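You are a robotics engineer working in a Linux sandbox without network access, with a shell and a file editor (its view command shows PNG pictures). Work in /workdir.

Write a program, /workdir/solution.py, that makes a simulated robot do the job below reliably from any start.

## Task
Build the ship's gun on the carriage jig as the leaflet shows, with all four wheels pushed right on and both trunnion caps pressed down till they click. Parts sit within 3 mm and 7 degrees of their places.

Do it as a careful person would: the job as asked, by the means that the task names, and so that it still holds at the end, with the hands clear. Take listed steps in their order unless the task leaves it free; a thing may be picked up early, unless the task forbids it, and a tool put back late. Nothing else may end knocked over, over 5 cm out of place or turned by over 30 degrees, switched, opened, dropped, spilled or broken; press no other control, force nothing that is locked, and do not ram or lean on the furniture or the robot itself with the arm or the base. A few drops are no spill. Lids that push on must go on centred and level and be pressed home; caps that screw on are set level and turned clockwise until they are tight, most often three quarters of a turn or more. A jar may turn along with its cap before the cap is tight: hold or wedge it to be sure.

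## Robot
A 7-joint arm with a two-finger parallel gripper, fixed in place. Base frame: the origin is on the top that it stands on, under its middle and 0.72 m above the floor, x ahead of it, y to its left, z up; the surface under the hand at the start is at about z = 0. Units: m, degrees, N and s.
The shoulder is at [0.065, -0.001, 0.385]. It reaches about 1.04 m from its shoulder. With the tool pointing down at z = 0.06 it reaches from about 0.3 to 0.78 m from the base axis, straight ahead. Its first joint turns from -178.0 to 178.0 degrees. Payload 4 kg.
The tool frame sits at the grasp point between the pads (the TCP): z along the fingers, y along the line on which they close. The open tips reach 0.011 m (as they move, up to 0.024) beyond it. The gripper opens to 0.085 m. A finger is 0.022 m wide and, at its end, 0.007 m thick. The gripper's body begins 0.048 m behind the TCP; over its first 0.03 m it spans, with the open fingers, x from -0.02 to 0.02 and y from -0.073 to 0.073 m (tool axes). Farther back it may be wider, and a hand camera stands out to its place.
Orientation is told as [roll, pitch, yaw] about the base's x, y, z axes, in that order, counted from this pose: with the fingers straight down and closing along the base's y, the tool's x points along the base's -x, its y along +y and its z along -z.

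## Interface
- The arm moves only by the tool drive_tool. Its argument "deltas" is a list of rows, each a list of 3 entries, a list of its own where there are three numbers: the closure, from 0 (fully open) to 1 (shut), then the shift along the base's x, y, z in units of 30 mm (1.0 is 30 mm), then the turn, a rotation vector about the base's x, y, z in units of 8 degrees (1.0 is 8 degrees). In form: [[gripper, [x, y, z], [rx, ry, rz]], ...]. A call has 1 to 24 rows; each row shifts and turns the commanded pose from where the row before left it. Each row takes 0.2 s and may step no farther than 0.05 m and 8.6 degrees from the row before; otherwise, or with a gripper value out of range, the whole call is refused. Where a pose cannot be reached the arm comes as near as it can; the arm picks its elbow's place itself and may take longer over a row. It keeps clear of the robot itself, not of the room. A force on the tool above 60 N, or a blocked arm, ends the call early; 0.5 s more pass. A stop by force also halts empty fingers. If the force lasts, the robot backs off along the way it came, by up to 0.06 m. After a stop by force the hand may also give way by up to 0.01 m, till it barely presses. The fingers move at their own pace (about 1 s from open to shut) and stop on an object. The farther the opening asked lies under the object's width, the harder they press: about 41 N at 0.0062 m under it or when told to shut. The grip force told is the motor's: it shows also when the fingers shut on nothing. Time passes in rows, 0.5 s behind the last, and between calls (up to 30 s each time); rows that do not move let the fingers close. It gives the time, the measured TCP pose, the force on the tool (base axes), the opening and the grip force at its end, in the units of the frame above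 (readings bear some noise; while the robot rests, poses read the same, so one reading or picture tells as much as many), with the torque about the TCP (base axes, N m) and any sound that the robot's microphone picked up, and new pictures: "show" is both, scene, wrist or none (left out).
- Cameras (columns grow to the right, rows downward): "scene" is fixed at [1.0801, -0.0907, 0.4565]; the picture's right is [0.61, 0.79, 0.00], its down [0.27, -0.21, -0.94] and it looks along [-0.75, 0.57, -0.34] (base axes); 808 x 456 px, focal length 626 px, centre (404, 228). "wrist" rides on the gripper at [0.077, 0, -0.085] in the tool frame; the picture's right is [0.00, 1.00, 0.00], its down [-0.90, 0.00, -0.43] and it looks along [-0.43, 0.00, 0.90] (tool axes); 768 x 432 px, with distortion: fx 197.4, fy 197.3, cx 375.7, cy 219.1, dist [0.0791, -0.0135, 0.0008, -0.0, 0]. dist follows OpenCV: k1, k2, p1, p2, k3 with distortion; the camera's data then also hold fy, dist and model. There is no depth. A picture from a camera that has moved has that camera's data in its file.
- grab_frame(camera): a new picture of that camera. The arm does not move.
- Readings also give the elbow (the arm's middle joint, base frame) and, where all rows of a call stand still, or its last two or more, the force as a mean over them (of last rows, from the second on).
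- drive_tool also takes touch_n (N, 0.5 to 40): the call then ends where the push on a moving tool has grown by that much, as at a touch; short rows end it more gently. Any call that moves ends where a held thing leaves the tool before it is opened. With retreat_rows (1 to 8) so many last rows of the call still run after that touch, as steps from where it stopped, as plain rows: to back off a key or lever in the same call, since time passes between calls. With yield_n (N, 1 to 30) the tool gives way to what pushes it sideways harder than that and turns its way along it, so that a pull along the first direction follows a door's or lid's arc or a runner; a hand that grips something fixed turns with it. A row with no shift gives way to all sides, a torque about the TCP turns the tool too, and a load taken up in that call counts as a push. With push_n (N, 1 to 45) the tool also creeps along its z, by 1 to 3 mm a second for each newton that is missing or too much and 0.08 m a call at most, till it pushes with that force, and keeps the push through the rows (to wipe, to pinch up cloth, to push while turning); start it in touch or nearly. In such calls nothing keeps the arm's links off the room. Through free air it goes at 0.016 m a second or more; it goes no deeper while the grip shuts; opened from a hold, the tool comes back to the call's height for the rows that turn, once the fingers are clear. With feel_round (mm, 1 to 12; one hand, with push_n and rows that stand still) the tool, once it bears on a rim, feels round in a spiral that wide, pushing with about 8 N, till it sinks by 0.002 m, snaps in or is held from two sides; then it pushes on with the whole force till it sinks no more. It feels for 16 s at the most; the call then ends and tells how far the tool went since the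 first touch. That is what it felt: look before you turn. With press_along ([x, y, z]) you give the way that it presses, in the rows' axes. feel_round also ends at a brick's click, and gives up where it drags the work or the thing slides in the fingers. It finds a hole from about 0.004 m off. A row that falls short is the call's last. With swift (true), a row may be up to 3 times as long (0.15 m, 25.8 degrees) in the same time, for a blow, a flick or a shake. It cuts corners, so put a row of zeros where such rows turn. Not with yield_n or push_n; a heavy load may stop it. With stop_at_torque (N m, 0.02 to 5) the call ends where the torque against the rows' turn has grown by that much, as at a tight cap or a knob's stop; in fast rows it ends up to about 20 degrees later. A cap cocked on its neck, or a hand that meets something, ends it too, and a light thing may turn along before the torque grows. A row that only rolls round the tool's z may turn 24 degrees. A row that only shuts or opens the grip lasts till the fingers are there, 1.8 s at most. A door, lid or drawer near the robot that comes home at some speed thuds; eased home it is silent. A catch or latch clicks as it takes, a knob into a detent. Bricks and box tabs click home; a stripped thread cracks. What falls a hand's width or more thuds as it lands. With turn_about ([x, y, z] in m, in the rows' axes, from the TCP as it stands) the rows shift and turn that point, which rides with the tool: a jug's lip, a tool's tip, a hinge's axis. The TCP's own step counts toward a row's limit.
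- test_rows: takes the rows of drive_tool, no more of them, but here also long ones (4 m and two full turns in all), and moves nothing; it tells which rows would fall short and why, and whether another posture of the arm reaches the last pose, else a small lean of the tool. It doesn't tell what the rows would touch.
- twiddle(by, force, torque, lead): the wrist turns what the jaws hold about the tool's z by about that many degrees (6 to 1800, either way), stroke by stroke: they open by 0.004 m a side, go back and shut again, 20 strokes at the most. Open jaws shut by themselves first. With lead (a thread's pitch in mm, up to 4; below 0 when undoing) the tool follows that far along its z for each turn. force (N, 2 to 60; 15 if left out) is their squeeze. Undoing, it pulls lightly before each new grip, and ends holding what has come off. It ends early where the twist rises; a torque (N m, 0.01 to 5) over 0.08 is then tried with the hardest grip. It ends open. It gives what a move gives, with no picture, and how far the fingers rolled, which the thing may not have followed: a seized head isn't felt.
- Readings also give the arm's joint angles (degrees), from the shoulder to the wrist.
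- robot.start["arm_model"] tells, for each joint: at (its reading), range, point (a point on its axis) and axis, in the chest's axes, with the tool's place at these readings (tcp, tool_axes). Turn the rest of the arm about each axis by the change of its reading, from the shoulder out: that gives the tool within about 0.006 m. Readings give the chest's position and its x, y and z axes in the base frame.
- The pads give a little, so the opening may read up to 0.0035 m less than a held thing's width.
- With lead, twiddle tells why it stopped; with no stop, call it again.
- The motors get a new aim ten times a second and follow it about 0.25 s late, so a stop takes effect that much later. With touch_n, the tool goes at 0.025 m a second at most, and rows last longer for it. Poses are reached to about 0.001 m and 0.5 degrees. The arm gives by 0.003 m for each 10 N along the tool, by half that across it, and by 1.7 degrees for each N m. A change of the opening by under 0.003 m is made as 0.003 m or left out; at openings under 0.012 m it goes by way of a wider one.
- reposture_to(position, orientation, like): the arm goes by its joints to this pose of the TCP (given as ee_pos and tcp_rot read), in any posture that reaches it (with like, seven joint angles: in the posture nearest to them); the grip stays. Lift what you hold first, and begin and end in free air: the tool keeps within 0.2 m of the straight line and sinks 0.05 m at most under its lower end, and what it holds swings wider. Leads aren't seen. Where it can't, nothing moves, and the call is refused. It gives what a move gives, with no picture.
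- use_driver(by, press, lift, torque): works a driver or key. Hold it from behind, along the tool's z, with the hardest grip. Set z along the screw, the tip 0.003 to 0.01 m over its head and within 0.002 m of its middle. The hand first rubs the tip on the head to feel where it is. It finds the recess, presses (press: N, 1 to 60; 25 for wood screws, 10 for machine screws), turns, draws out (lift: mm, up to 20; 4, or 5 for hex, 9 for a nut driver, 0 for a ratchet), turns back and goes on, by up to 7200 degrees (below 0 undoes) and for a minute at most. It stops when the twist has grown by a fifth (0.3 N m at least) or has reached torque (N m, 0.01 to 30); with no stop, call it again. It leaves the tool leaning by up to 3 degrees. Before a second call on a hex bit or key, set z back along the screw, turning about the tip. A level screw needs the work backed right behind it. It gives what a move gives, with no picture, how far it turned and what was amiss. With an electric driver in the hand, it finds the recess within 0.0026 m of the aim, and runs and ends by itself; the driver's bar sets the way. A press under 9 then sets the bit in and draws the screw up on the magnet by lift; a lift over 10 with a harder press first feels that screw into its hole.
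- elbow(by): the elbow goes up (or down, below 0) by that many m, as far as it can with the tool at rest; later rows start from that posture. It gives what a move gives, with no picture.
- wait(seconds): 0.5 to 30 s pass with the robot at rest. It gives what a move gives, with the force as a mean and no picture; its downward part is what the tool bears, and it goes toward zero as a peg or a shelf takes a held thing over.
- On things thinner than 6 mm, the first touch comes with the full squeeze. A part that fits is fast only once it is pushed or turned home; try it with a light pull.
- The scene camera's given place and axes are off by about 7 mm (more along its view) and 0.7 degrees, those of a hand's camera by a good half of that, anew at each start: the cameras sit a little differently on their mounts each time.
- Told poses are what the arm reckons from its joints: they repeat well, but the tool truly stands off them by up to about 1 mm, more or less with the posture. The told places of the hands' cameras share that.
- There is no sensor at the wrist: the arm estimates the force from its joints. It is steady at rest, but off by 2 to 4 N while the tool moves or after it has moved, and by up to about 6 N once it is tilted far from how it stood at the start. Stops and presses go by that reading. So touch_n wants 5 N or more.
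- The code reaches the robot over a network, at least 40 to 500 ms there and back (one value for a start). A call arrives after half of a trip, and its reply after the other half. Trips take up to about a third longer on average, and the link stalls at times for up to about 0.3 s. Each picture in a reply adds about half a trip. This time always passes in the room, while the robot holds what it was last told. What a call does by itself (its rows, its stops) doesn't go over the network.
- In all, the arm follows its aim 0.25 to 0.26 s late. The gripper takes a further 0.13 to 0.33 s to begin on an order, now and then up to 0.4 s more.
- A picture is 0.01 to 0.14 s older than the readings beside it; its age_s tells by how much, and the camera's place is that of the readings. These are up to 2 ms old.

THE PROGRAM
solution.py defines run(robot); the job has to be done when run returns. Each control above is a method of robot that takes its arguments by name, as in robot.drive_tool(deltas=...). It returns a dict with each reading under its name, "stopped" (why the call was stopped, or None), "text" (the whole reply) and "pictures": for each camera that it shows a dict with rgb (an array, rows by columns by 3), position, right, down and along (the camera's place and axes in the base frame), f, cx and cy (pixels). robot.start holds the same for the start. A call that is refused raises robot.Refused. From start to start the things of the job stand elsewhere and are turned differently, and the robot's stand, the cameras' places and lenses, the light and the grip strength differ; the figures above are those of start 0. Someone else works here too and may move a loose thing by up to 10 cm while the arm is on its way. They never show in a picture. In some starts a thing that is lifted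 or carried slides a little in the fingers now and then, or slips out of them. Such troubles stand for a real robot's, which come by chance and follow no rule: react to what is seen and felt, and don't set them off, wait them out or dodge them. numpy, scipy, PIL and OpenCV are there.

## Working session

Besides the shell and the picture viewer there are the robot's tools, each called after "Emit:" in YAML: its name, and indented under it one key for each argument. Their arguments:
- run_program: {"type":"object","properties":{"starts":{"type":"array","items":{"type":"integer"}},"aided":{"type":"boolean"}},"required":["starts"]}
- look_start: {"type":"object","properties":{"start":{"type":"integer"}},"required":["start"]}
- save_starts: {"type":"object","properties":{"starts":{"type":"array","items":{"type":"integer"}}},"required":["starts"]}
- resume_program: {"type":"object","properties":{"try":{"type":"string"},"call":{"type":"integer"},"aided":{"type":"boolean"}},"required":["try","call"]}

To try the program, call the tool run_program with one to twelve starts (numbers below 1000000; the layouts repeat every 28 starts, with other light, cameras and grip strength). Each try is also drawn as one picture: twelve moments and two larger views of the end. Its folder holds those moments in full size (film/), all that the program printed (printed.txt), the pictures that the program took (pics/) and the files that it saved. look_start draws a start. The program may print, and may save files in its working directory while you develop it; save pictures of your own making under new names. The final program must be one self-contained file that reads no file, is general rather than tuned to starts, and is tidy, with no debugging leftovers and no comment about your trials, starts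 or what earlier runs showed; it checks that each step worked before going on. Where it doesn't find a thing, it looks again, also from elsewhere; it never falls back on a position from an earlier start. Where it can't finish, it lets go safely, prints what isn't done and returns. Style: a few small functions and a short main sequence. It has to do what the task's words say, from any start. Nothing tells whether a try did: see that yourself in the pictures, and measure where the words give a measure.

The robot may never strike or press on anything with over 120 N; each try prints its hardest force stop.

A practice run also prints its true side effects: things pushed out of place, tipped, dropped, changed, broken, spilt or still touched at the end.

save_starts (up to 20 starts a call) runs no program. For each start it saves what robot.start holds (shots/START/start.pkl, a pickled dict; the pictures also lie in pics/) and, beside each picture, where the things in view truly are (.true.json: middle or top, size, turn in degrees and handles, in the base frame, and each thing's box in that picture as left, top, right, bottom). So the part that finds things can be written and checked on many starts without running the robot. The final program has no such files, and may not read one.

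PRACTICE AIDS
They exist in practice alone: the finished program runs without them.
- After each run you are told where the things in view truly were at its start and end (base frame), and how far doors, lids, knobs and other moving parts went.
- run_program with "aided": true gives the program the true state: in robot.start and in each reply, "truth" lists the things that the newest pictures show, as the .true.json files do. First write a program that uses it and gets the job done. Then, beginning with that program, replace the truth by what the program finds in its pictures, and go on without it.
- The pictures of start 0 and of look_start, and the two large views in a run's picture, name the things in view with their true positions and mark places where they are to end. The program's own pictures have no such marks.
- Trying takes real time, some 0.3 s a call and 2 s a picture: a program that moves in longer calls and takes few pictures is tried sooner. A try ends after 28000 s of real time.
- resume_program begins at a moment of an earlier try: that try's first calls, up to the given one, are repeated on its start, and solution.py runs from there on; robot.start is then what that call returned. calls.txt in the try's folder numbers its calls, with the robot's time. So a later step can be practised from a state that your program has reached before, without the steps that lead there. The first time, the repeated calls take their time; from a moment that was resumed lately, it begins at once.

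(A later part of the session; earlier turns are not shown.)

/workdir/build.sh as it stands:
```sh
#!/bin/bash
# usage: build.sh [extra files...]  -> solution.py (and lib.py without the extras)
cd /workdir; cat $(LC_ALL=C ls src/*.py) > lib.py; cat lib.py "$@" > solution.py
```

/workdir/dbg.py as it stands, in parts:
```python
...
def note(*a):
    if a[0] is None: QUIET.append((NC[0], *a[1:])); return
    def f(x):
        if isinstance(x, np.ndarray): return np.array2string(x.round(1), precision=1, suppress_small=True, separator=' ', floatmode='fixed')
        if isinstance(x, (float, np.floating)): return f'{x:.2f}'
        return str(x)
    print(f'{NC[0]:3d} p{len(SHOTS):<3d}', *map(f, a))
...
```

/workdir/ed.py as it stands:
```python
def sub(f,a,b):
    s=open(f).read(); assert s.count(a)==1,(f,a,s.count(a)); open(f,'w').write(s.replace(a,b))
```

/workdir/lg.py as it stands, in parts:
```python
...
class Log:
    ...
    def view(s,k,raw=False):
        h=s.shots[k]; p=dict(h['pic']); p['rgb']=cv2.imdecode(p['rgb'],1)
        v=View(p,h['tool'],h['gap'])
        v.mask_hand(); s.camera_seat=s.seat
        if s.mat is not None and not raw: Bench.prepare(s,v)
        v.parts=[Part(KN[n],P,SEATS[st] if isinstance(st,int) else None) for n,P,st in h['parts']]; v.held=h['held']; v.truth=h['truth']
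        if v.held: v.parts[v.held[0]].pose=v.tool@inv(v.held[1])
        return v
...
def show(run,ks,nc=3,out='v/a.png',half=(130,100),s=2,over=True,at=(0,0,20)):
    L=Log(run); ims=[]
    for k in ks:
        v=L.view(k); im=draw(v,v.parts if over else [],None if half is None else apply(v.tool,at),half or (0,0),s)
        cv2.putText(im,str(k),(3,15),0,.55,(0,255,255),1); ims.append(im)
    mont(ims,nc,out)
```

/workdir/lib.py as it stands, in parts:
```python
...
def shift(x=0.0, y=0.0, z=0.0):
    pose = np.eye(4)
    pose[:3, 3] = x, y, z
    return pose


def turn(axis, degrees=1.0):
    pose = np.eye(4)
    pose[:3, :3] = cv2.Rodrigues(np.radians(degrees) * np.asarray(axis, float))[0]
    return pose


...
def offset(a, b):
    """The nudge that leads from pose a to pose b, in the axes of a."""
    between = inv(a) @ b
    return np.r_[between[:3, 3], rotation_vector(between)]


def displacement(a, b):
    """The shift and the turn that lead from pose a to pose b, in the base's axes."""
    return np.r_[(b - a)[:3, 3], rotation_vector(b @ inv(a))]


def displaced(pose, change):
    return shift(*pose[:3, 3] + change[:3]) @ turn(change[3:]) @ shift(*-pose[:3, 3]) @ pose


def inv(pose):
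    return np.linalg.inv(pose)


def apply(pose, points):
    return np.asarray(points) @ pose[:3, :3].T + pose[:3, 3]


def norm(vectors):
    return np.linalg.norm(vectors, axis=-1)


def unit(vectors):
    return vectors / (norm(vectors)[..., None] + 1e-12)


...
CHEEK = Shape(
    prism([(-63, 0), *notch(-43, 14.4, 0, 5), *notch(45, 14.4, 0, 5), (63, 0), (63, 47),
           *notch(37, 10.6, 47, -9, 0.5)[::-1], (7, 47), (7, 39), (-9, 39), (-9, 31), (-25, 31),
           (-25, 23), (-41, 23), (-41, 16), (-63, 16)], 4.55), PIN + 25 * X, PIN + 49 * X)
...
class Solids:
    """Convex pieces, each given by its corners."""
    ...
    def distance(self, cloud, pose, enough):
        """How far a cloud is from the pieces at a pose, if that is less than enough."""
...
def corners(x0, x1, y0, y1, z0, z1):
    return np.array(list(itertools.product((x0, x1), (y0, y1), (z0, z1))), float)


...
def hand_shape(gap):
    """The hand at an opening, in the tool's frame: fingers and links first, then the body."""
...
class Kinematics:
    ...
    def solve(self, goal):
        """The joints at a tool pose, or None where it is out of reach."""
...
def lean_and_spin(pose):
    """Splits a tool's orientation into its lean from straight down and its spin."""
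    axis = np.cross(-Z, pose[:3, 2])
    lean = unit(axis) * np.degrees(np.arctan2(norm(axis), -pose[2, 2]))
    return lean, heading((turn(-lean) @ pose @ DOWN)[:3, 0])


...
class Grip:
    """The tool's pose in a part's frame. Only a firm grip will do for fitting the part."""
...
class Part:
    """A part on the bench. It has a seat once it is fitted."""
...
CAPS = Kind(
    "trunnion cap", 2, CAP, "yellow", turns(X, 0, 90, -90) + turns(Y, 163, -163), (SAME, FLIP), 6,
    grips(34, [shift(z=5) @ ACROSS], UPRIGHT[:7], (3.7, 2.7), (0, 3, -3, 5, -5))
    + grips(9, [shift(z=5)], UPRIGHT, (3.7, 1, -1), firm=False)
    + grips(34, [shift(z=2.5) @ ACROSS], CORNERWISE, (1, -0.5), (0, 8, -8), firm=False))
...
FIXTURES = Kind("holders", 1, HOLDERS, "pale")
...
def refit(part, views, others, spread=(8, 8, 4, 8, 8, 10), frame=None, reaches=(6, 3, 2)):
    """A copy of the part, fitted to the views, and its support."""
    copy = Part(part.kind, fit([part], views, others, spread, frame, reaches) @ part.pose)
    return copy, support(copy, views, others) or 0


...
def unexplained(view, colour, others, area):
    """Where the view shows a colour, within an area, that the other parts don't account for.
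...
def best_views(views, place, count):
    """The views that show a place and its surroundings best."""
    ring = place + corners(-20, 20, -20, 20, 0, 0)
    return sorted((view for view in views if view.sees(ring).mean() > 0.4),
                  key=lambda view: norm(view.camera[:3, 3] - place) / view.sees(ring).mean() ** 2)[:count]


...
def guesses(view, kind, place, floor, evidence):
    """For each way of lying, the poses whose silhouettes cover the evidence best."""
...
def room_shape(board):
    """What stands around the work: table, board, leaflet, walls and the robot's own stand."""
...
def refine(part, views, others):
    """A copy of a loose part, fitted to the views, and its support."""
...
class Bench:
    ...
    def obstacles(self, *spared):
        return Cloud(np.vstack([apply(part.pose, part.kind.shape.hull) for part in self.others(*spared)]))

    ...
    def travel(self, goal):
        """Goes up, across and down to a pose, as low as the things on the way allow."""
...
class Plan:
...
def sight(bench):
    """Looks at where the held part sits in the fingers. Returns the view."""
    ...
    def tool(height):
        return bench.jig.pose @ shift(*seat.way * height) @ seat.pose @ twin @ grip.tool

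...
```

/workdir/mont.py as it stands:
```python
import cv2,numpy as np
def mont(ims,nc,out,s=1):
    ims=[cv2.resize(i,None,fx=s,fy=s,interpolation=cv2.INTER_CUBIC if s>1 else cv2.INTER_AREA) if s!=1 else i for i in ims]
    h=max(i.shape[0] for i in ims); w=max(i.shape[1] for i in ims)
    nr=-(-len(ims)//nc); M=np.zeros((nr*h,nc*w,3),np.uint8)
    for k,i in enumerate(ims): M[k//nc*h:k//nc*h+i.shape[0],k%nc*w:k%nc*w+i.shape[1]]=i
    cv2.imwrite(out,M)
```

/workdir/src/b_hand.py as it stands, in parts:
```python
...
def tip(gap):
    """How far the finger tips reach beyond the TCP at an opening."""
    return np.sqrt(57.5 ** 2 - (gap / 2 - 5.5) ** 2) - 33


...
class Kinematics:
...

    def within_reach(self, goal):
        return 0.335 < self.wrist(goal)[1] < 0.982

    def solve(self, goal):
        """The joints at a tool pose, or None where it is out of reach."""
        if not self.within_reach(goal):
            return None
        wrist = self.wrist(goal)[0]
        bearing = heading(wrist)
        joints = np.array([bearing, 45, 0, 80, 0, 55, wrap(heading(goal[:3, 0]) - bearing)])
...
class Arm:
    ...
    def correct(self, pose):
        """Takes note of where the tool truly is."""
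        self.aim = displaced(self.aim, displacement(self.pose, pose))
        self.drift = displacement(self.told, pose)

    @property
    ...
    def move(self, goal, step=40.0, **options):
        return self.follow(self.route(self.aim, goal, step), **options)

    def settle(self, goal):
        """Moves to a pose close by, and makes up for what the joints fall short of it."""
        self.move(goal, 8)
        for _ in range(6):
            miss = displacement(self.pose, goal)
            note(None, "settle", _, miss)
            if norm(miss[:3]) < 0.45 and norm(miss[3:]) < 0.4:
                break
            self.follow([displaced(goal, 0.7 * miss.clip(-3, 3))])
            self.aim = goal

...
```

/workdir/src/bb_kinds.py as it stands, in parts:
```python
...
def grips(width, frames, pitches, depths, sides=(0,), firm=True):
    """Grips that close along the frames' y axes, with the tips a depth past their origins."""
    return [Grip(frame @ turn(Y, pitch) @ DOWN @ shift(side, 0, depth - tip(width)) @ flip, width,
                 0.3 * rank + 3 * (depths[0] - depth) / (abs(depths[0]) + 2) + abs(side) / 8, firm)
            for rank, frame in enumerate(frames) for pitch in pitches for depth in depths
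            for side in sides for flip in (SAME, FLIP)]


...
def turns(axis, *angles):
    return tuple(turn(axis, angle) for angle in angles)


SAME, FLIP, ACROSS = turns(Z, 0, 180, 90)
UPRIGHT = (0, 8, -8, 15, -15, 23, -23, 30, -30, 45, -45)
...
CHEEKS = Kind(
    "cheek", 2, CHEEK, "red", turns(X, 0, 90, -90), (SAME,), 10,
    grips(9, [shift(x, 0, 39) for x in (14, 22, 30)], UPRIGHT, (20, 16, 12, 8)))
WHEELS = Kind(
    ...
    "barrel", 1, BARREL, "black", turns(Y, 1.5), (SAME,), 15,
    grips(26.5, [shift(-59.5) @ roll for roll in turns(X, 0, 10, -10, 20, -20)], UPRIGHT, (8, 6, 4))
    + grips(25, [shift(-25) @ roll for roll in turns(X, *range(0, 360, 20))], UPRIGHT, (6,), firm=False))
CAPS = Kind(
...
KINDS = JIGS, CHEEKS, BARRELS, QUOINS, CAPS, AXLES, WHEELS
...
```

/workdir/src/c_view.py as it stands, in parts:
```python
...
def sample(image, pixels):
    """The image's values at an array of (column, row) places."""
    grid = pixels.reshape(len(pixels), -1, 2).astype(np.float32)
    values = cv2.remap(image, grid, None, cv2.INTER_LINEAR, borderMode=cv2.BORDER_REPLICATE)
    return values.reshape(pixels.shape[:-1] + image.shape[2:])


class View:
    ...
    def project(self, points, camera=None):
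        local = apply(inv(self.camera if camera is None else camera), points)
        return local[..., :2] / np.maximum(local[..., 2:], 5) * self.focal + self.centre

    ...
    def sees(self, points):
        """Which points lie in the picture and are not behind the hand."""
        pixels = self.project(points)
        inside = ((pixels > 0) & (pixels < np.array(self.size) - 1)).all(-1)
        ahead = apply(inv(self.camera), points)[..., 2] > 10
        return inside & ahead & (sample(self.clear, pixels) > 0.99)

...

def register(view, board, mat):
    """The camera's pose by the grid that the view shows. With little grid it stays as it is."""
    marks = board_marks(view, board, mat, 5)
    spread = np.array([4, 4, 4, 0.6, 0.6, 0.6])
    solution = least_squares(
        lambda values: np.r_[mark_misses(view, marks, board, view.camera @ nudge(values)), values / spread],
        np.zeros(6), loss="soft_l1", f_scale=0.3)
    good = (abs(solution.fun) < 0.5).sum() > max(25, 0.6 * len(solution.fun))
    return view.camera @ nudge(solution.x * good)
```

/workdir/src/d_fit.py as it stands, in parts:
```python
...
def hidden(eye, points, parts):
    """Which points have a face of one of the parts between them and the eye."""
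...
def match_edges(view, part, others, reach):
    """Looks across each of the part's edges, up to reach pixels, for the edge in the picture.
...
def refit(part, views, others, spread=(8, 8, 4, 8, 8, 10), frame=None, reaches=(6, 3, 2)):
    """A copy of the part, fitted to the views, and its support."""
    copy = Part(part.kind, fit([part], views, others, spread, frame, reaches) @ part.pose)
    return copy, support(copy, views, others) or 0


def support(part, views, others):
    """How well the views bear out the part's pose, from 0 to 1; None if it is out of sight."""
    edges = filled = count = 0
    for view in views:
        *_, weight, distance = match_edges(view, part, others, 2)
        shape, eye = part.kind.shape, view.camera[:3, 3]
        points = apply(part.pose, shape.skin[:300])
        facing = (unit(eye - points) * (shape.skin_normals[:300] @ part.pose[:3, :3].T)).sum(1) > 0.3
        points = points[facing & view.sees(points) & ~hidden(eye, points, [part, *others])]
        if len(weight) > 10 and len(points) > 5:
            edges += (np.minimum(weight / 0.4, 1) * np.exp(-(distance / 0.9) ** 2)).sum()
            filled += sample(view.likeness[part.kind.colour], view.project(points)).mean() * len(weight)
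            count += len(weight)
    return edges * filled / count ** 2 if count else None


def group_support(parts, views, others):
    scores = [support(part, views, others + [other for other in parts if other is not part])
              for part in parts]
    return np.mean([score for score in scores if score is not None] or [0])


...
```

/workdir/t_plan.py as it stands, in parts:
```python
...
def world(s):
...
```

```bash
cd /workdir && export OMP_NUM_THREADS=1 OPENBLAS_NUM_THREADS=1 && python3 - <<'E'
from lg import *
def cands(L,kind,place,views,others):
    area=apply(L.board,[(-470,-207,-9),(470,-207,-9),(470,207,-9),(-470,207,-9)])
    views=best_views(views,place,3)
    print(' dist',[round(norm(v.camera[:3,3]-place)) for v in views])
    likeness, counts = unexplained(views[0], kind.colour, others, area)
    evidence = np.pad((2 * likeness - counts).astype(np.float32), 100)
    for pose in guesses(views[0], kind, place, 9, evidence):
        p,s=refit(Part(kind, pose), views, others, reaches=(9, 6, 3, 2)); q,t=refine(p,views,others)
        print('  ',offset(L.board,pose).round(),'->',offset(L.board,p.pose).round(),round(s,2),offset(L.board,q.pose).round(),round(t,2))
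for run,ks in (('018_start1',range(1,11)),('018_start7',range(1,11)),('018_start0',(112,113))):
    L=Log(run); views=[L.view(k) for k in ks]; parts=[p for p in L.view(12).parts if p.kind is not CAPS]
    for y in (-95,-40)[:1+(run[-1]!='0')]:
        print(run,y); cands(L,CAPS,apply(L.board,(275,y,15)),views,parts+[Part(FIXTURES,L.board)])
        p,s=refit(Part(CAPS,L.board@shift(275,y,7)),best_views(views,apply(L.board,(275,y,15)),3),parts); print('  true',offset(L.board,p.pose).round(1),round(s,2))
E
```

```text
018_start1 -95
 dist [239, 264, 381]
   [278. -95.   0.   0.   0.   6.] -> [275. -95.   8.  -3.   5.  -0.] 0.57 [275. -95.   7.  -0.   0.  -0.] 0.57
   [ 278.  -99.    5.    7. -124. -124.] -> [ 277. -100.    8.  -10. -129. -118.] 0.43 [ 277. -100.    9.  -10. -129. -117.] 0.43
   [276. -92.   5.  90.   5.   5.] -> [276. -93.  11. 118.   2.  -3.] 0.36 [276. -93.  12. 123.   1.  -2.] 0.36
   [278. -99.   5. -90.  -5.   5.] -> [ 277. -100.    8.  -95.    7.    6.] 0.42 [ 279. -100.    5.  -90.    1.   -1.] 0.43
   [ 276.  -92.    5.   -7.  124. -124.] -> [ 276.  -93.   11.    2. -152.   91.] 0.37 [ 276.  -93.   12.    1. -158.   85.] 0.37
   [276. -95.  10.  -9. 163.   1.] -> [ 276.  -95.   13.   -1. -175.   16.] 0.55 [ 275.  -94.   15.   -1. -171.   15.] 0.6
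   [ 277.  -95.   10. -177.    9.   26.] -> [275. -95.  15. 170.  -1. -13.] 0.59 [275. -94.  15. 170.  -1. -13.] 0.59
   [ 276.  -95.   10. -177.   -9.  -26.] -> [276. -95.  13. 170.  -1.  -7.] 0.55 [275. -94.  15. 169.  -1. -12.] 0.59
   [ 277.  -95.   10.   -8. -163.   -1.] -> [ 275.  -95.   15.   -1. -171.   14.] 0.6 [ 275.  -94.   15.   -1. -171.   15.] 0.6
  true [275.3 -95.1   8.   -2.8   5.3  -0.4] 0.57
018_start1 -40
 dist [241, 246, 374]
   [279. -39.   0.   0.   0.  -6.] -> [275. -40.   8.   1.   5.   0.] 0.62 [275. -40.   7.   0.   0.   0.] 0.62
   [277. -43.   5.   6. 124. 124.] -> [ 274.  -44.   12.  -15. -132. -110.] 0.46 [ 275.  -44.   13.  -19. -132. -105.] 0.44
   [278. -35.   5.  90.  -5.  -5.] -> [274. -36.  13.  92.  11. -10.] 0.46 [274. -36.  13.  93.  13. -12.] 0.47
   [277. -43.   5. -90.   5.  -5.] -> [ 274.  -44.   12. -100.   12.    9.] 0.46 [ 275.  -44.   13. -102.   15.   12.] 0.44
   [ 278.  -35.    5.   -6. -124.  124.] -> [ 274.  -36.   13.   14. -123.  118.] 0.46 [ 274.  -36.   13.   17. -123.  115.] 0.47
   [275. -39.  10.   8. 163.  -1.] -> [ 275.  -40.   14.    0. -172.   -1.] 0.62 [ 276.  -40.   17.   -1. -163.   -0.] 0.63
   [278. -39.  10. 177.   9. -26.] -> [ 275.  -40.   15. -177.   -0.   13.] 0.63 [ 276.  -40.   17. -178.    1.   27.] 0.62
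   [275. -39.  10. 177.  -9.  26.] -> [ 275.  -40.   14. -179.   -0.   12.] 0.62 [ 276.  -40.   17. -178.    1.   27.] 0.62
   [ 278.  -39.   10.    9. -163.    1.] -> [ 275.  -40.   15.    0. -172.   -4.] 0.63 [ 276.  -40.   17.   -1. -163.   -0.] 0.62
  true [ 2.754e+02 -3.970e+01  8.100e+00  1.000e+00  5.400e+00  1.000e-01] 0.62
018_start7 -95
 dist [252, 278, 393]
   [278. -95.   0.   0.   0.   6.] -> [276. -95.   8.  -5.   6.  -1.] 0.59 [275. -95.   7.  -0.   0.  -0.] 0.59
   [ 278.  -99.    5.    7. -124. -124.] -> [ 278. -100.    7.   -9. -130. -118.] 0.43 [ 279. -101.    5.    1.  127.  127.] 0.42
   [277. -91.   5.  90.   5.   5.] -> [276. -93.  10. 115.   3.  -6.] 0.38 [276. -93.  10. 118.   3.  -6.] 0.39
   [278. -99.   5. -90.  -5.   5.] -> [ 278. -100.    7.  -95.    7.    5.] 0.43 [ 279. -101.    5.  -90.    1.   -1.] 0.41
   [ 277.  -91.    5.   -7.  124. -124.] -> [ 276.  -93.   10.    4. -147.   94.] 0.39 [ 276.  -93.   10.    4. -149.   91.] 0.4
   [275. -95.  10.  -9. 163.   1.] -> [ 276.  -95.   13.   -1. -174.    9.] 0.55 [ 275.  -95.   14.   -1. -172.    7.] 0.58
   [ 276.  -95.   10. -177.    9.   26.] -> [275. -95.  14. 175.  -1. -13.] 0.58 [275. -95.  14. 174.  -1. -13.] 0.58
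   [ 275.  -95.   10. -177.   -9.  -26.] -> [276. -95.  13. 174.  -1.  -8.] 0.54 [275. -95.  14. 175.  -1. -12.] 0.57
   [ 276.  -95.   10.   -8. -163.   -1.] -> [ 275.  -95.   14.   -1. -172.    7.] 0.58 [ 275.  -95.   14.   -1. -171.    8.] 0.59
  true [275.6 -95.5   7.8  -4.5   6.1  -0.5] 0.59
018_start7 -40
 dist [254, 260, 386]
   [279. -39.   0.   0.   0.   6.] -> [275. -40.   8.  -0.   6.   0.] 0.59 [275. -40.   7.  -0.   0.   0.] 0.6
   [277. -42.   5.   6. 124. 124.] -> [ 274.  -44.   12.  -16. -133. -108.] 0.45 [ 273.  -44.   15.  -17. -136. -101.] 0.46
   [278. -35.   5.  90.  -5.  -5.] -> [275. -36.  10.  78.   6.  -6.] 0.48 [277. -37.   8.  70.   5.  -5.] 0.49
   [277. -42.   5. -90.   5.  -5.] -> [ 274.  -44.   12. -101.   12.   10.] 0.45 [ 273.  -44.   15. -106.   13.   11.] 0.45
   [ 278.  -35.    5.   -6. -124.  124.] -> [ 275.  -36.   10.    8. -110.  135.] 0.49 [ 276.  -37.    8.    8. -102.  142.] 0.49
   [275. -39.  10.   8. 163.  -1.] -> [ 275.  -40.   14.    0. -172.    5.] 0.64 [ 275.  -40.   15.   -0. -171.    3.] 0.66
   [277. -39.  10. 177.   9. -26.] -> [275. -40.  15. 179.  -0. -14.] 0.6 [ 276.  -40.   17. -178.    1.   27.] 0.62
   [275. -39.  10. 177.  -9.  26.] -> [275. -40.  14. 176.   0. -13.] 0.64 [275. -40.  15. 177.  -0. -14.] 0.66
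   [ 277.  -39.   10.    9. -163.    1.] -> [ 275.  -40.   15.   -0. -171.    1.] 0.61 [ 276.  -40.   17.   -1. -163.   -0.] 0.63
  true [ 2.754e+02 -4.000e+01  8.200e+00 -7.000e-01  6.300e+00  1.000e-01] 0.59
018_start0 -95
 dist [157, 160]
   [273. -99.   0.   0.   0.  -6.] -> [275. -94.   7.   5.   2.  -0.] 0.69 [275. -95.   7.   0.   0.  -0.] 0.69
   [275. -95.   5.  90.  -5.  -5.] -> [275. -92.   9.  75.   1.  -3.] 0.46 [275. -92.   9.  72.  -0.  -2.] 0.45
   [ 274. -101.    5.    7.  124.  124.] -> [ 275.  -98.   15.   -1. -147. -103.] 0.46 [ 275.  -98.   15.   -1. -148. -102.] 0.46
   [ 275.  -95.    5.   -7. -124.  124.] -> [ 275.  -92.    9.    1. -107.  141.] 0.46 [ 275.  -92.    9.    1. -105.  144.] 0.46
   [ 274. -101.    5.  -90.    5.   -5.] -> [ 275.  -98.   15. -110.    0.    1.] 0.48 [ 275.  -98.   15. -111.    0.    1.] 0.48
   [ 275.  -97.   10. -177.    9.   26.] -> [ 276.  -95.   14. -165.   -0.   11.] 0.53 [ 275.  -95.   13. -166.   -0.    1.] 0.53
   [274. -97.  10.  -9. 163.   1.] -> [275. -95.  13.  -0. 178.  19.] 0.53 [ 275.  -95.   13.    0. -179.  -20.] 0.53
   [ 275.  -97.   10.   -9. -163.   -1.] -> [ 276.  -95.   14.    0. -171.  -23.] 0.54 [ 275.  -95.   13.    0. -178.  -22.] 0.53
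   [ 274.  -97.   10. -177.   -9.  -26.] -> [ 275.  -95.   13. -168.   -0.   -1.] 0.54 [ 275.  -95.   13. -167.   -0.    0.] 0.53
  true [ 2.749e+02 -9.450e+01  7.300e+00  4.700e+00  1.800e+00 -2.000e-01] 0.69
```

```bash
cd /workdir && export OMP_NUM_THREADS=1 OPENBLAS_NUM_THREADS=1 && python3 - <<'E'
from lg import *
L=Log('018_start6')
for k in range(52,60):
    T=L.shots[k]['truth']; T=T['things'] if isinstance(T,dict) else T
    print(k,L.shots[k]['call'],L.shots[k]['tool'][:3,3].round(),[(t['name'][-5:],np.round(np.array(t['centre'])*1000).astype(int).tolist(),t['yaw']) for t in T if t['name'] in('carriage jig','carriage cheek','axletree')])
show('018_start6',[55,56,57,58],2,half=None,s=1)
E
sed -n 205,216p runs/018_start6/calls.txt
```

```text
52 196 [184. 230. 118.] [('etree', [204, 493, 44], 90.0), ('cheek', [130, 234, 36], 90.0), ('etree', [205, 405, 44], 90.0), ('cheek', [185, 448, 71], 90.0), ('e jig', [204, 449, 27], 90.0)]
53 199 [129. 253.  85.] [('etree', [204, 493, 44], 90.0), ('cheek', [130, 234, 36], 90.0), ('etree', [205, 405, 44], 90.0), ('cheek', [185, 448, 71], 90.0), ('e jig', [204, 449, 27], 90.0)]
54 206 [129. 249.  52.] [('etree', [204, 493, 44], 90.0), ('cheek', [129, 234, 36], 90.0), ('etree', [205, 405, 44], 90.0), ('cheek', [185, 448, 71], 90.0), ('e jig', [204, 449, 27], 90.0)]
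55 209 [224. 463. 116.] [('etree', [211, 526, 45], 87.0), ('cheek', [224, 448, 99], 90.0), ('etree', [207, 438, 44], 86.0), ('cheek', [193, 482, 72], 87.0), ('e jig', [208, 482, 27], 87.0)]
56 211 [225. 464. 101.] [('etree', [211, 525, 44], 87.0), ('cheek', [225, 449, 85], 90.0), ('etree', [206, 438, 44], 87.0), ('cheek', [188, 482, 71], 87.0), ('e jig', [208, 482, 27], 87.0)]
57 213 [325. 270.  72.] [('etree', [211, 525, 44], 87.0), ('cheek', [309, 270, 56], 0.0), ('etree', [206, 438, 44], 87.0), ('cheek', [188, 482, 71], 87.0), ('e jig', [208, 482, 27], 87.0)]
58 218 [280. 316. 118.] [('etree', [211, 525, 44], 87.0), ('cheek', [310, 270, 36], 0.0), ('etree', [206, 438, 44], 87.0), ('cheek', [188, 482, 71], 87.0), ('e jig', [208, 482, 27], 87.0)]
59 220 [279. 226. 117.] [('etree', [211, 525, 44], 87.0), ('cheek', [310, 270, 36], 0.0), ('etree', [206, 438, 44], 87.0), ('cheek', [188, 482, 71], 87.0), ('e jig', [208, 482, 27], 87.0)]
205 304.7 s drive_tool
206 304.8 s grab_frame
207 306.1 s drive_tool
208 309.1 s drive_tool
209 309.2 s grab_frame
210 310.4 s drive_tool
211 310.5 s grab_frame
212 317.8 s drive_tool
213 317.9 s grab_frame
214 322.1 s drive_tool
215 323.3 s drive_tool
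216 324.5 s drive_tool
```

View /workdir/v/a.png

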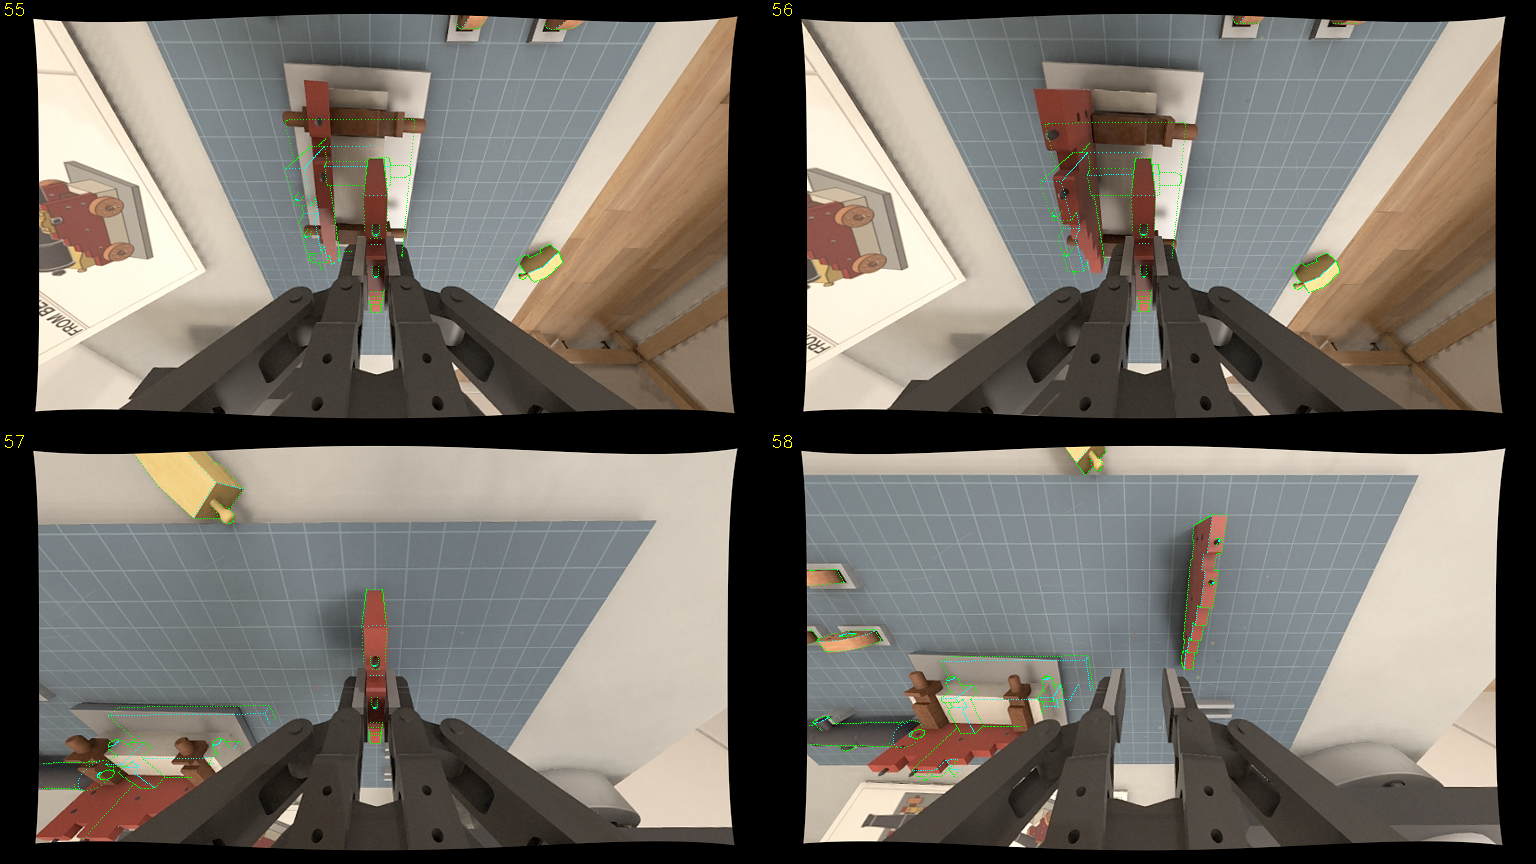

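```bash
cd /workdir && export OMP_NUM_THREADS=1 OPENBLAS_NUM_THREADS=1 && python3 - <<'E'
from lg import *
from t_plan import world
L=Log('018_start6')
b=world(6); v=L.view(54); w=L.view(55); b.parts=v.parts; b.board=L.board; b.room=room_shape(L.board)
part=v.parts[v.held[0]]; grip=Grip(v.held[1],9,0,True); b.held=part,grip
b.arm.aim=shift(z=20)@v.tool; b.arm.reply=dict(b.arm.reply); b.arm.reply['finger_gap']=0.009; b.arm.reply['joint angles']=b.arm.kinematics.solve(v.tool)
box = corners(*np.c_[part.kind.shape.low, part.kind.shape.high].ravel())
S=Solids([apply(inv(grip.tool), box)]); H=hand_shape(9); obs=b.obstacles(part)
def fol(path):
    for p in path: print(p[:3,3].round(), np.round(lean_and_spin(p)[0]), round(lean_and_spin(p)[1]), round(S.distance(obs,p,50),1), round(H.distance(obs,p,50),1))
    return True
b.arm.follow=fol
print(b.arm.aim[:3,3]); b.travel(w.tool)
E
grep -n "side effects" -r runs/018_start6/* | head -2; ls runs/018_start6/film
```

```text
[129.08844016 249.05983387  72.19361272]
[129. 249.  97.] [-8. -0.  0.] -90 34.7 51.6
[129. 249. 122.] [-8. -0.  0.] -90 59.7 76.4
[141. 276. 122.] [-8. -0.  0.] -90 59.6 80.0
[153. 302. 122.] [-8.  0.  0.] -90 34.4 70.9
[165. 329. 122.] [-8.  0.  0.] -90 18.8 50.8
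[177. 356. 122.] [-8.  0.  0.] -90 11.8 32.5
[189. 383. 122.] [-8.  0.  0.] -90 3.9 26.3
[201. 409. 122.] [-8.  0.  0.] -90 7.2 19.2
[212. 436. 122.] [-8.  0.  0.] -90 18.8 12.4
[224. 463. 122.] [-7.  0.  0.] -90 24.3 23.6
[224. 463. 116.] [-7.  0.  0.] -90 17.8 23.5
[224. 463. 116.] [-7.  0.  0.] -90 17.8 23.5
00_0s.png
01_19s.png
02_72s.png
03_102s.png
04_149s.png
05_187s.png
06_234s.png
07_290s.png
08_362s.png
09_493s.png
10_611s.png
11_775s.png
```

```bash
cd /workdir
cat ed.py; python3 - <<'E'
from ed import sub
# ---- arm
sub('src/b_hand.py','''    def within_reach(self, goal):
        return 0.335 < self.wrist(goal)[1] < 0.982
''','''    def within_reach(self, goal):
        return 0.335 < self.wrist(goal)[1] < 0.982

    def drawn_in(self, goal):
        """A pose, brought towards the shoulder if it is too far off."""
        wrist, share = self.wrist(goal)
        level = wrist * [1, 1, 0]
        return shift(*-level * max(0, 1 - 0.98 / share) * (norm(wrist) / norm(level)) ** 2) @ goal
''')
sub('src/b_hand.py','''        """Takes note of where the tool truly is."""
        self.aim = displaced(self.aim, displacement(self.pose, pose))
        self.drift = displacement(self.told, pose)
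''','''        """Takes note of where the tool is seen to be, evening out the readings' noise."""
        change = 0.7 * displacement(self.pose, pose)
        self.aim, self.drift = displaced(self.aim, change), self.drift + change
''')
sub('src/b_hand.py','''    def settle(self, goal):
        """Moves to a pose close by, and makes up for what the joints fall short of it."""
        self.move(goal, 8)
        for _ in range(6):
            miss = displacement(self.pose, goal)
            note(None, "settle", _, miss)
            if norm(miss[:3]) < 0.45 and norm(miss[3:]) < 0.4:
                break
''','''    def settle(self, goal, within, way=Z):
        """Moves to a pose close by, and makes up for what the joints miss it by across the way."""
        self.move(goal, 8)
        for _ in range(6):
            miss = displacement(self.pose, goal)
            note(None, "settle", _, miss)
            if max(norm(np.cross(miss[:3], way)), abs(miss[:3] @ way) / 2, norm(miss[3:])) < within:
                break
''')
# ---- kinds
sub('src/bb_kinds.py','''    "cheek", 2, CHEEK, "red", turns(X, 0, 90, -90), (SAME,), 10,
    grips(9, [shift(x, 0, 39) for x in (14, 22, 30)], UPRIGHT, (20, 16, 12, 8)))''','''    "cheek", 2, CHEEK, "red", turns(Y, 0, 90) + turns(X, 90, -90), (SAME,), 10,
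    grips(9, [shift(x, 0, 39) for x in (14, 22, 30)], UPRIGHT, (20, 16, 12, 8))
    + [grip for side in (90, -90) for grip in grips(
        47, [shift(15, 0, 23.5) @ turn(X, side) @ shift(z=-3.3)], (-35, -45, -55), (0,), (11, -11), firm=False)])''')
sub('src/bb_kinds.py','''    grips(26.5, [shift(-59.5) @ roll for roll in turns(X, 0, 10, -10, 20, -20)], UPRIGHT, (8, 6, 4))
    + grips(25, [shift(-25) @ roll for roll in turns(X, *range(0, 360, 20))], UPRIGHT, (6,), firm=False))''','''    grips(26.5, [shift(x) @ roll for roll in turns(X, 0, 10, -10, 20, -20) for x in (-59.5, -66)], UPRIGHT, (8, 6, 4))
    + [grip for x in (-25, -33, -41, 22) for grip in grips(
        24 - x / 20, [shift(x) @ roll for roll in turns(X, 0, 20, -20, 40, -40)], UPRIGHT, (6, 4), firm=False)])''')
E
export OMP_NUM_THREADS=1 OPENBLAS_NUM_THREADS=1; ./build.sh dbg.py; python3 - <<'E'
from t_plan import *
print([(k.name,len(k.grips)) for k in KINDS])
for g in CHEEKS.grips:
    if not g.firm: print(offset(SAME,g.tool).round(1), g.tool[:3,2].round(2), apply(g.tool,[(11,0,tip(47)),(-11,0,tip(47))]).round(1).tolist(), round(g.cost,1))
E
```

```text
def sub(f,a,b):
    s=open(f).read(); assert s.count(a)==1,(f,a,s.count(a)); open(f,'w').write(s.replace(a,b))
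[('jig', 0), ('cheek', 284), ('barrel', 1404), ('quoin', 272), ('trunnion cap', 302), ('axletree', 176), ('wheel', 124)]
[ -6.4  -8.1  23.5  33.8 107.3 107.3] [ 0.57  0.82 -0.  ] [[-3.0, 15.9, 23.5], [15.0, 3.3, 23.5]] 1.4
[ -6.4  -8.1  23.5 -86.9  27.4 -27.4] [ 0.57  0.82 -0.  ] [[15.0, 3.3, 23.5], [-3.0, 15.9, 23.5]] 1.4
[ 11.6 -20.7  23.5  33.8 107.3 107.3] [ 0.57  0.82 -0.  ] [[15.0, 3.3, 23.5], [33.0, -9.3, 23.5]] 1.4
[ 11.6 -20.7  23.5 -86.9  27.4 -27.4] [ 0.57  0.82 -0.  ] [[33.0, -9.3, 23.5], [15.0, 3.3, 23.5]] 1.4
[ -8.1  -4.2  23.5  41.8 100.8 100.8] [ 0.71  0.71 -0.  ] [[-0.6, 18.9, 23.5], [15.0, 3.3, 23.5]] 1.4
[ -8.1  -4.2  23.5 -84.9  35.2 -35.2] [ 0.71  0.71 -0.  ] [[15.0, 3.3, 23.5], [-0.6, 18.9, 23.5]] 1.4
[  7.5 -19.8  23.5  41.8 100.8 100.8] [ 0.71  0.71 -0.  ] [[15.0, 3.3, 23.5], [30.6, -12.3, 23.5]] 1.4
[  7.5 -19.8  23.5 -84.9  35.2 -35.2] [ 0.71  0.71 -0.  ] [[30.6, -12.3, 23.5], [15.0, 3.3, 23.5]] 1.4
[  3.6 -18.1  23.5  49.   94.2  94.2] [ 0.82  0.57 -0.  ] [[15.0, 3.3, 23.5], [27.6, -14.7, 23.5]] 1.4
[  3.6 -18.1  23.5 -82.4  42.9 -42.9] [ 0.82  0.57 -0.  ] [[27.6, -14.7, 23.5], [15.0, 3.3, 23.5]] 1.4
[  -6.4    8.1   23.5  -33.8  107.3 -107.3] [ 0.57 -0.82 -0.  ] [[-3.0, -15.9, 23.5], [15.0, -3.3, 23.5]] 1.4
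[-6.4  8.1 23.5 86.9 27.4 27.4] [ 0.57 -0.82 -0.  ] [[15.0, -3.3, 23.5], [-3.0, -15.9, 23.5]] 1.4
[  11.6   20.7   23.5  -33.8  107.3 -107.3] [ 0.57 -0.82 -0.  ] [[15.0, -3.3, 23.5], [33.0, 9.3, 23.5]] 1.4
[11.6 20.7 23.5 86.9 27.4 27.4] [ 0.57 -0.82 -0.  ] [[33.0, 9.3, 23.5], [15.0, -3.3, 23.5]] 1.4
[  -8.1    4.2   23.5  -41.8  100.8 -100.8] [ 0.71 -0.71 -0.  ] [[-0.6, -18.9, 23.5], [15.0, -3.3, 23.5]] 1.4
[-8.1  4.2 23.5 84.9 35.2 35.2] [ 0.71 -0.71 -0.  ] [[15.0, -3.3, 23.5], [-0.6, -18.9, 23.5]] 1.4
[   7.5   19.8   23.5  -41.8  100.8 -100.8] [ 0.71 -0.71 -0.  ] [[15.0, -3.3, 23.5], [30.6, 12.3, 23.5]] 1.4
[ 7.5 19.8 23.5 84.9 35.2 35.2] [ 0.71 -0.71 -0.  ] [[30.6, 12.3, 23.5], [15.0, -3.3, 23.5]] 1.4
[  3.6  18.1  23.5 -49.   94.2 -94.2] [ 0.82 -0.57 -0.  ] [[15.0, -3.3, 23.5], [27.6, 14.7, 23.5]] 1.4
[ 3.6 18.1 23.5 82.4 42.9 42.9] [ 0.82 -0.57 -0.  ] [[27.6, 14.7, 23.5], [15.0, -3.3, 23.5]] 1.4
```

```bash
cd /workdir && python3 - <<'E'
from ed import sub
sub('src/bb_kinds.py','''    + [grip for side in (90, -90) for grip in grips(
        47, [shift(15, 0, 23.5) @ turn(X, side) @ shift(z=-3.3)], (-35, -45, -55), (0,), (11, -11), firm=False)])''','''    + grips(47, [shift(15, 0, 23.5) @ side @ shift(z=-3.2) for side in turns(X, 90, -90)],
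            (-35, -45, -55), (0,), (11, -11), firm=False))''')
sub('src/bb_kinds.py','''    grips(26.5, [shift(x) @ roll for roll in turns(X, 0, 10, -10, 20, -20) for x in (-59.5, -66)], UPRIGHT, (8, 6, 4))
    + [grip for x in (-25, -33, -41, 22) for grip in grips(
        24 - x / 20, [shift(x) @ roll for roll in turns(X, 0, 20, -20, 40, -40)], UPRIGHT, (6, 4), firm=False)])''','''    grips(26.5, [shift(x) @ roll for x in (-59.5, -66) for roll in turns(X, 0, 10, -10, 20, -20)],
          UPRIGHT, (8, 6, 4))
    + grips(25, [shift(x) @ roll for roll in turns(X, 0, 20, -20) for x in (-25, -33, -41, 22)],
            UPRIGHT, (6,), firm=False))''')

# ---- views
sub('src/c_view.py','''def register(view, board, mat):''','''def find_mount(views):
    """The camera's told pose on the tool. The readings' own level offset is left out."""
    rows = np.vstack([np.c_[view.tool[:3, :3], X, Y] for view in views])
    spans = np.concatenate([(view.told - view.tool)[:3, 3] for view in views])
    mount = shift(*np.linalg.lstsq(rows, spans, rcond=None)[0][:3])
    turned = Rotation.from_matrix([(inv(view.tool) @ view.told)[:3, :3] for view in views])
    mount[:3, :3] = turned.mean().as_matrix()
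    return mount


def register(view, board, mat):''')

# ---- fitting
sub('src/d_fit.py','''def support(part, views, others):
    """How well the views bear out the part's pose, from 0 to 1; None if it is out of sight."""
    edges = filled = count = 0
    for view in views:
        *_, weight, distance = match_edges(view, part, others, 2)
        shape, eye = part.kind.shape, view.camera[:3, 3]
        points = apply(part.pose, shape.skin[:300])
        facing = (unit(eye - points) * (shape.skin_normals[:300] @ part.pose[:3, :3].T)).sum(1) > 0.3
        points = points[facing & view.sees(points) & ~hidden(eye, points, [part, *others])]
        if len(weight) > 10 and len(points) > 5:''','''def visible_skin(view, part, others):
    """Points on the part that the view shows, and their share of those that face it."""
    shape, eye = part.kind.shape, view.camera[:3, 3]
    points = apply(part.pose, shape.skin[:300])
    facing = (unit(eye - points) * (shape.skin_normals[:300] @ part.pose[:3, :3].T)).sum(1) > 0.3
    shown = facing & view.sees(points) & ~hidden(eye, points, [part, *others])
    return points[shown], shown.sum() / facing.sum()


def in_sight(part, views, others):
    return any(visible_skin(view, part, others)[1] > 0.35 for view in views)


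def support(part, views, others):
    """How well the views bear out the part's pose, from 0 to 1."""
    edges = filled = count = 0
    for view in views:
        *_, weight, distance = match_edges(view, part, others, 2)
        points = visible_skin(view, part, others)[0]
        if len(weight) > 10 and len(points) > 5:''')
sub('src/d_fit.py','''    return edges * filled / count ** 2 if count else None


def group_support(parts, views, others):
    scores = [support(part, views, others + [other for other in parts if other is not part])
              for part in parts]
    return np.mean([score for score in scores if score is not None] or [0])
''','''    return edges * filled / max(count, 1) ** 2


def group_support(parts, views, others):
    rests = [others + [other for other in parts if other is not part] for part in parts]
    return np.mean([support(part, views, rest) for part, rest in zip(parts, rests)
                    if in_sight(part, views, rest)] or [0])


def sweep(group, views):
    """Rough motions on the board that lay the colours of the jig and its load on those in view."""
    jig, ticks = group[0], np.arange(-126, 127, 6)
    shifts = np.array([(x, y, 0) for x in ticks for y in ticks])
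    rim = [(x, y, 0) for x in range(-84, 85, 14) for y in range(-60, 61, 12) if abs(x) == 84 or abs(y) == 60]
    marks, found = [("mat", apply(jig.pose, rim))], []
    for part in group:
        points = apply(part.pose, part.kind.shape.skin[:250 if part is jig else 50])
        marks.append((part.kind.colour, points[~hidden(jig.middle + 900 * Z, points, group)]))
    for yaw in range(-48, 49, 6):
        spin = jig.pose @ turn(Z, yaw) @ inv(jig.pose)
        votes = sum(sample(view.likeness[colour] * view.clear,
                           view.project(apply(spin, points) + shifts[:, None])).sum(1)
                    for view in views for colour, points in marks if len(points))
        found.append((votes.max(), shift(*shifts[votes.argmax()]) @ spin))
    return [motion for _, motion in sorted(found, key=lambda pair: -pair[0])[:4]]
''')
sub('src/d_fit.py','''    return copy, support(copy, views, others) or 0''','''    return copy, support(copy, views, others)''')
E
sed -n '/^def patches/,$p' src/d_fit.py | wc -l
```

```text
81
```

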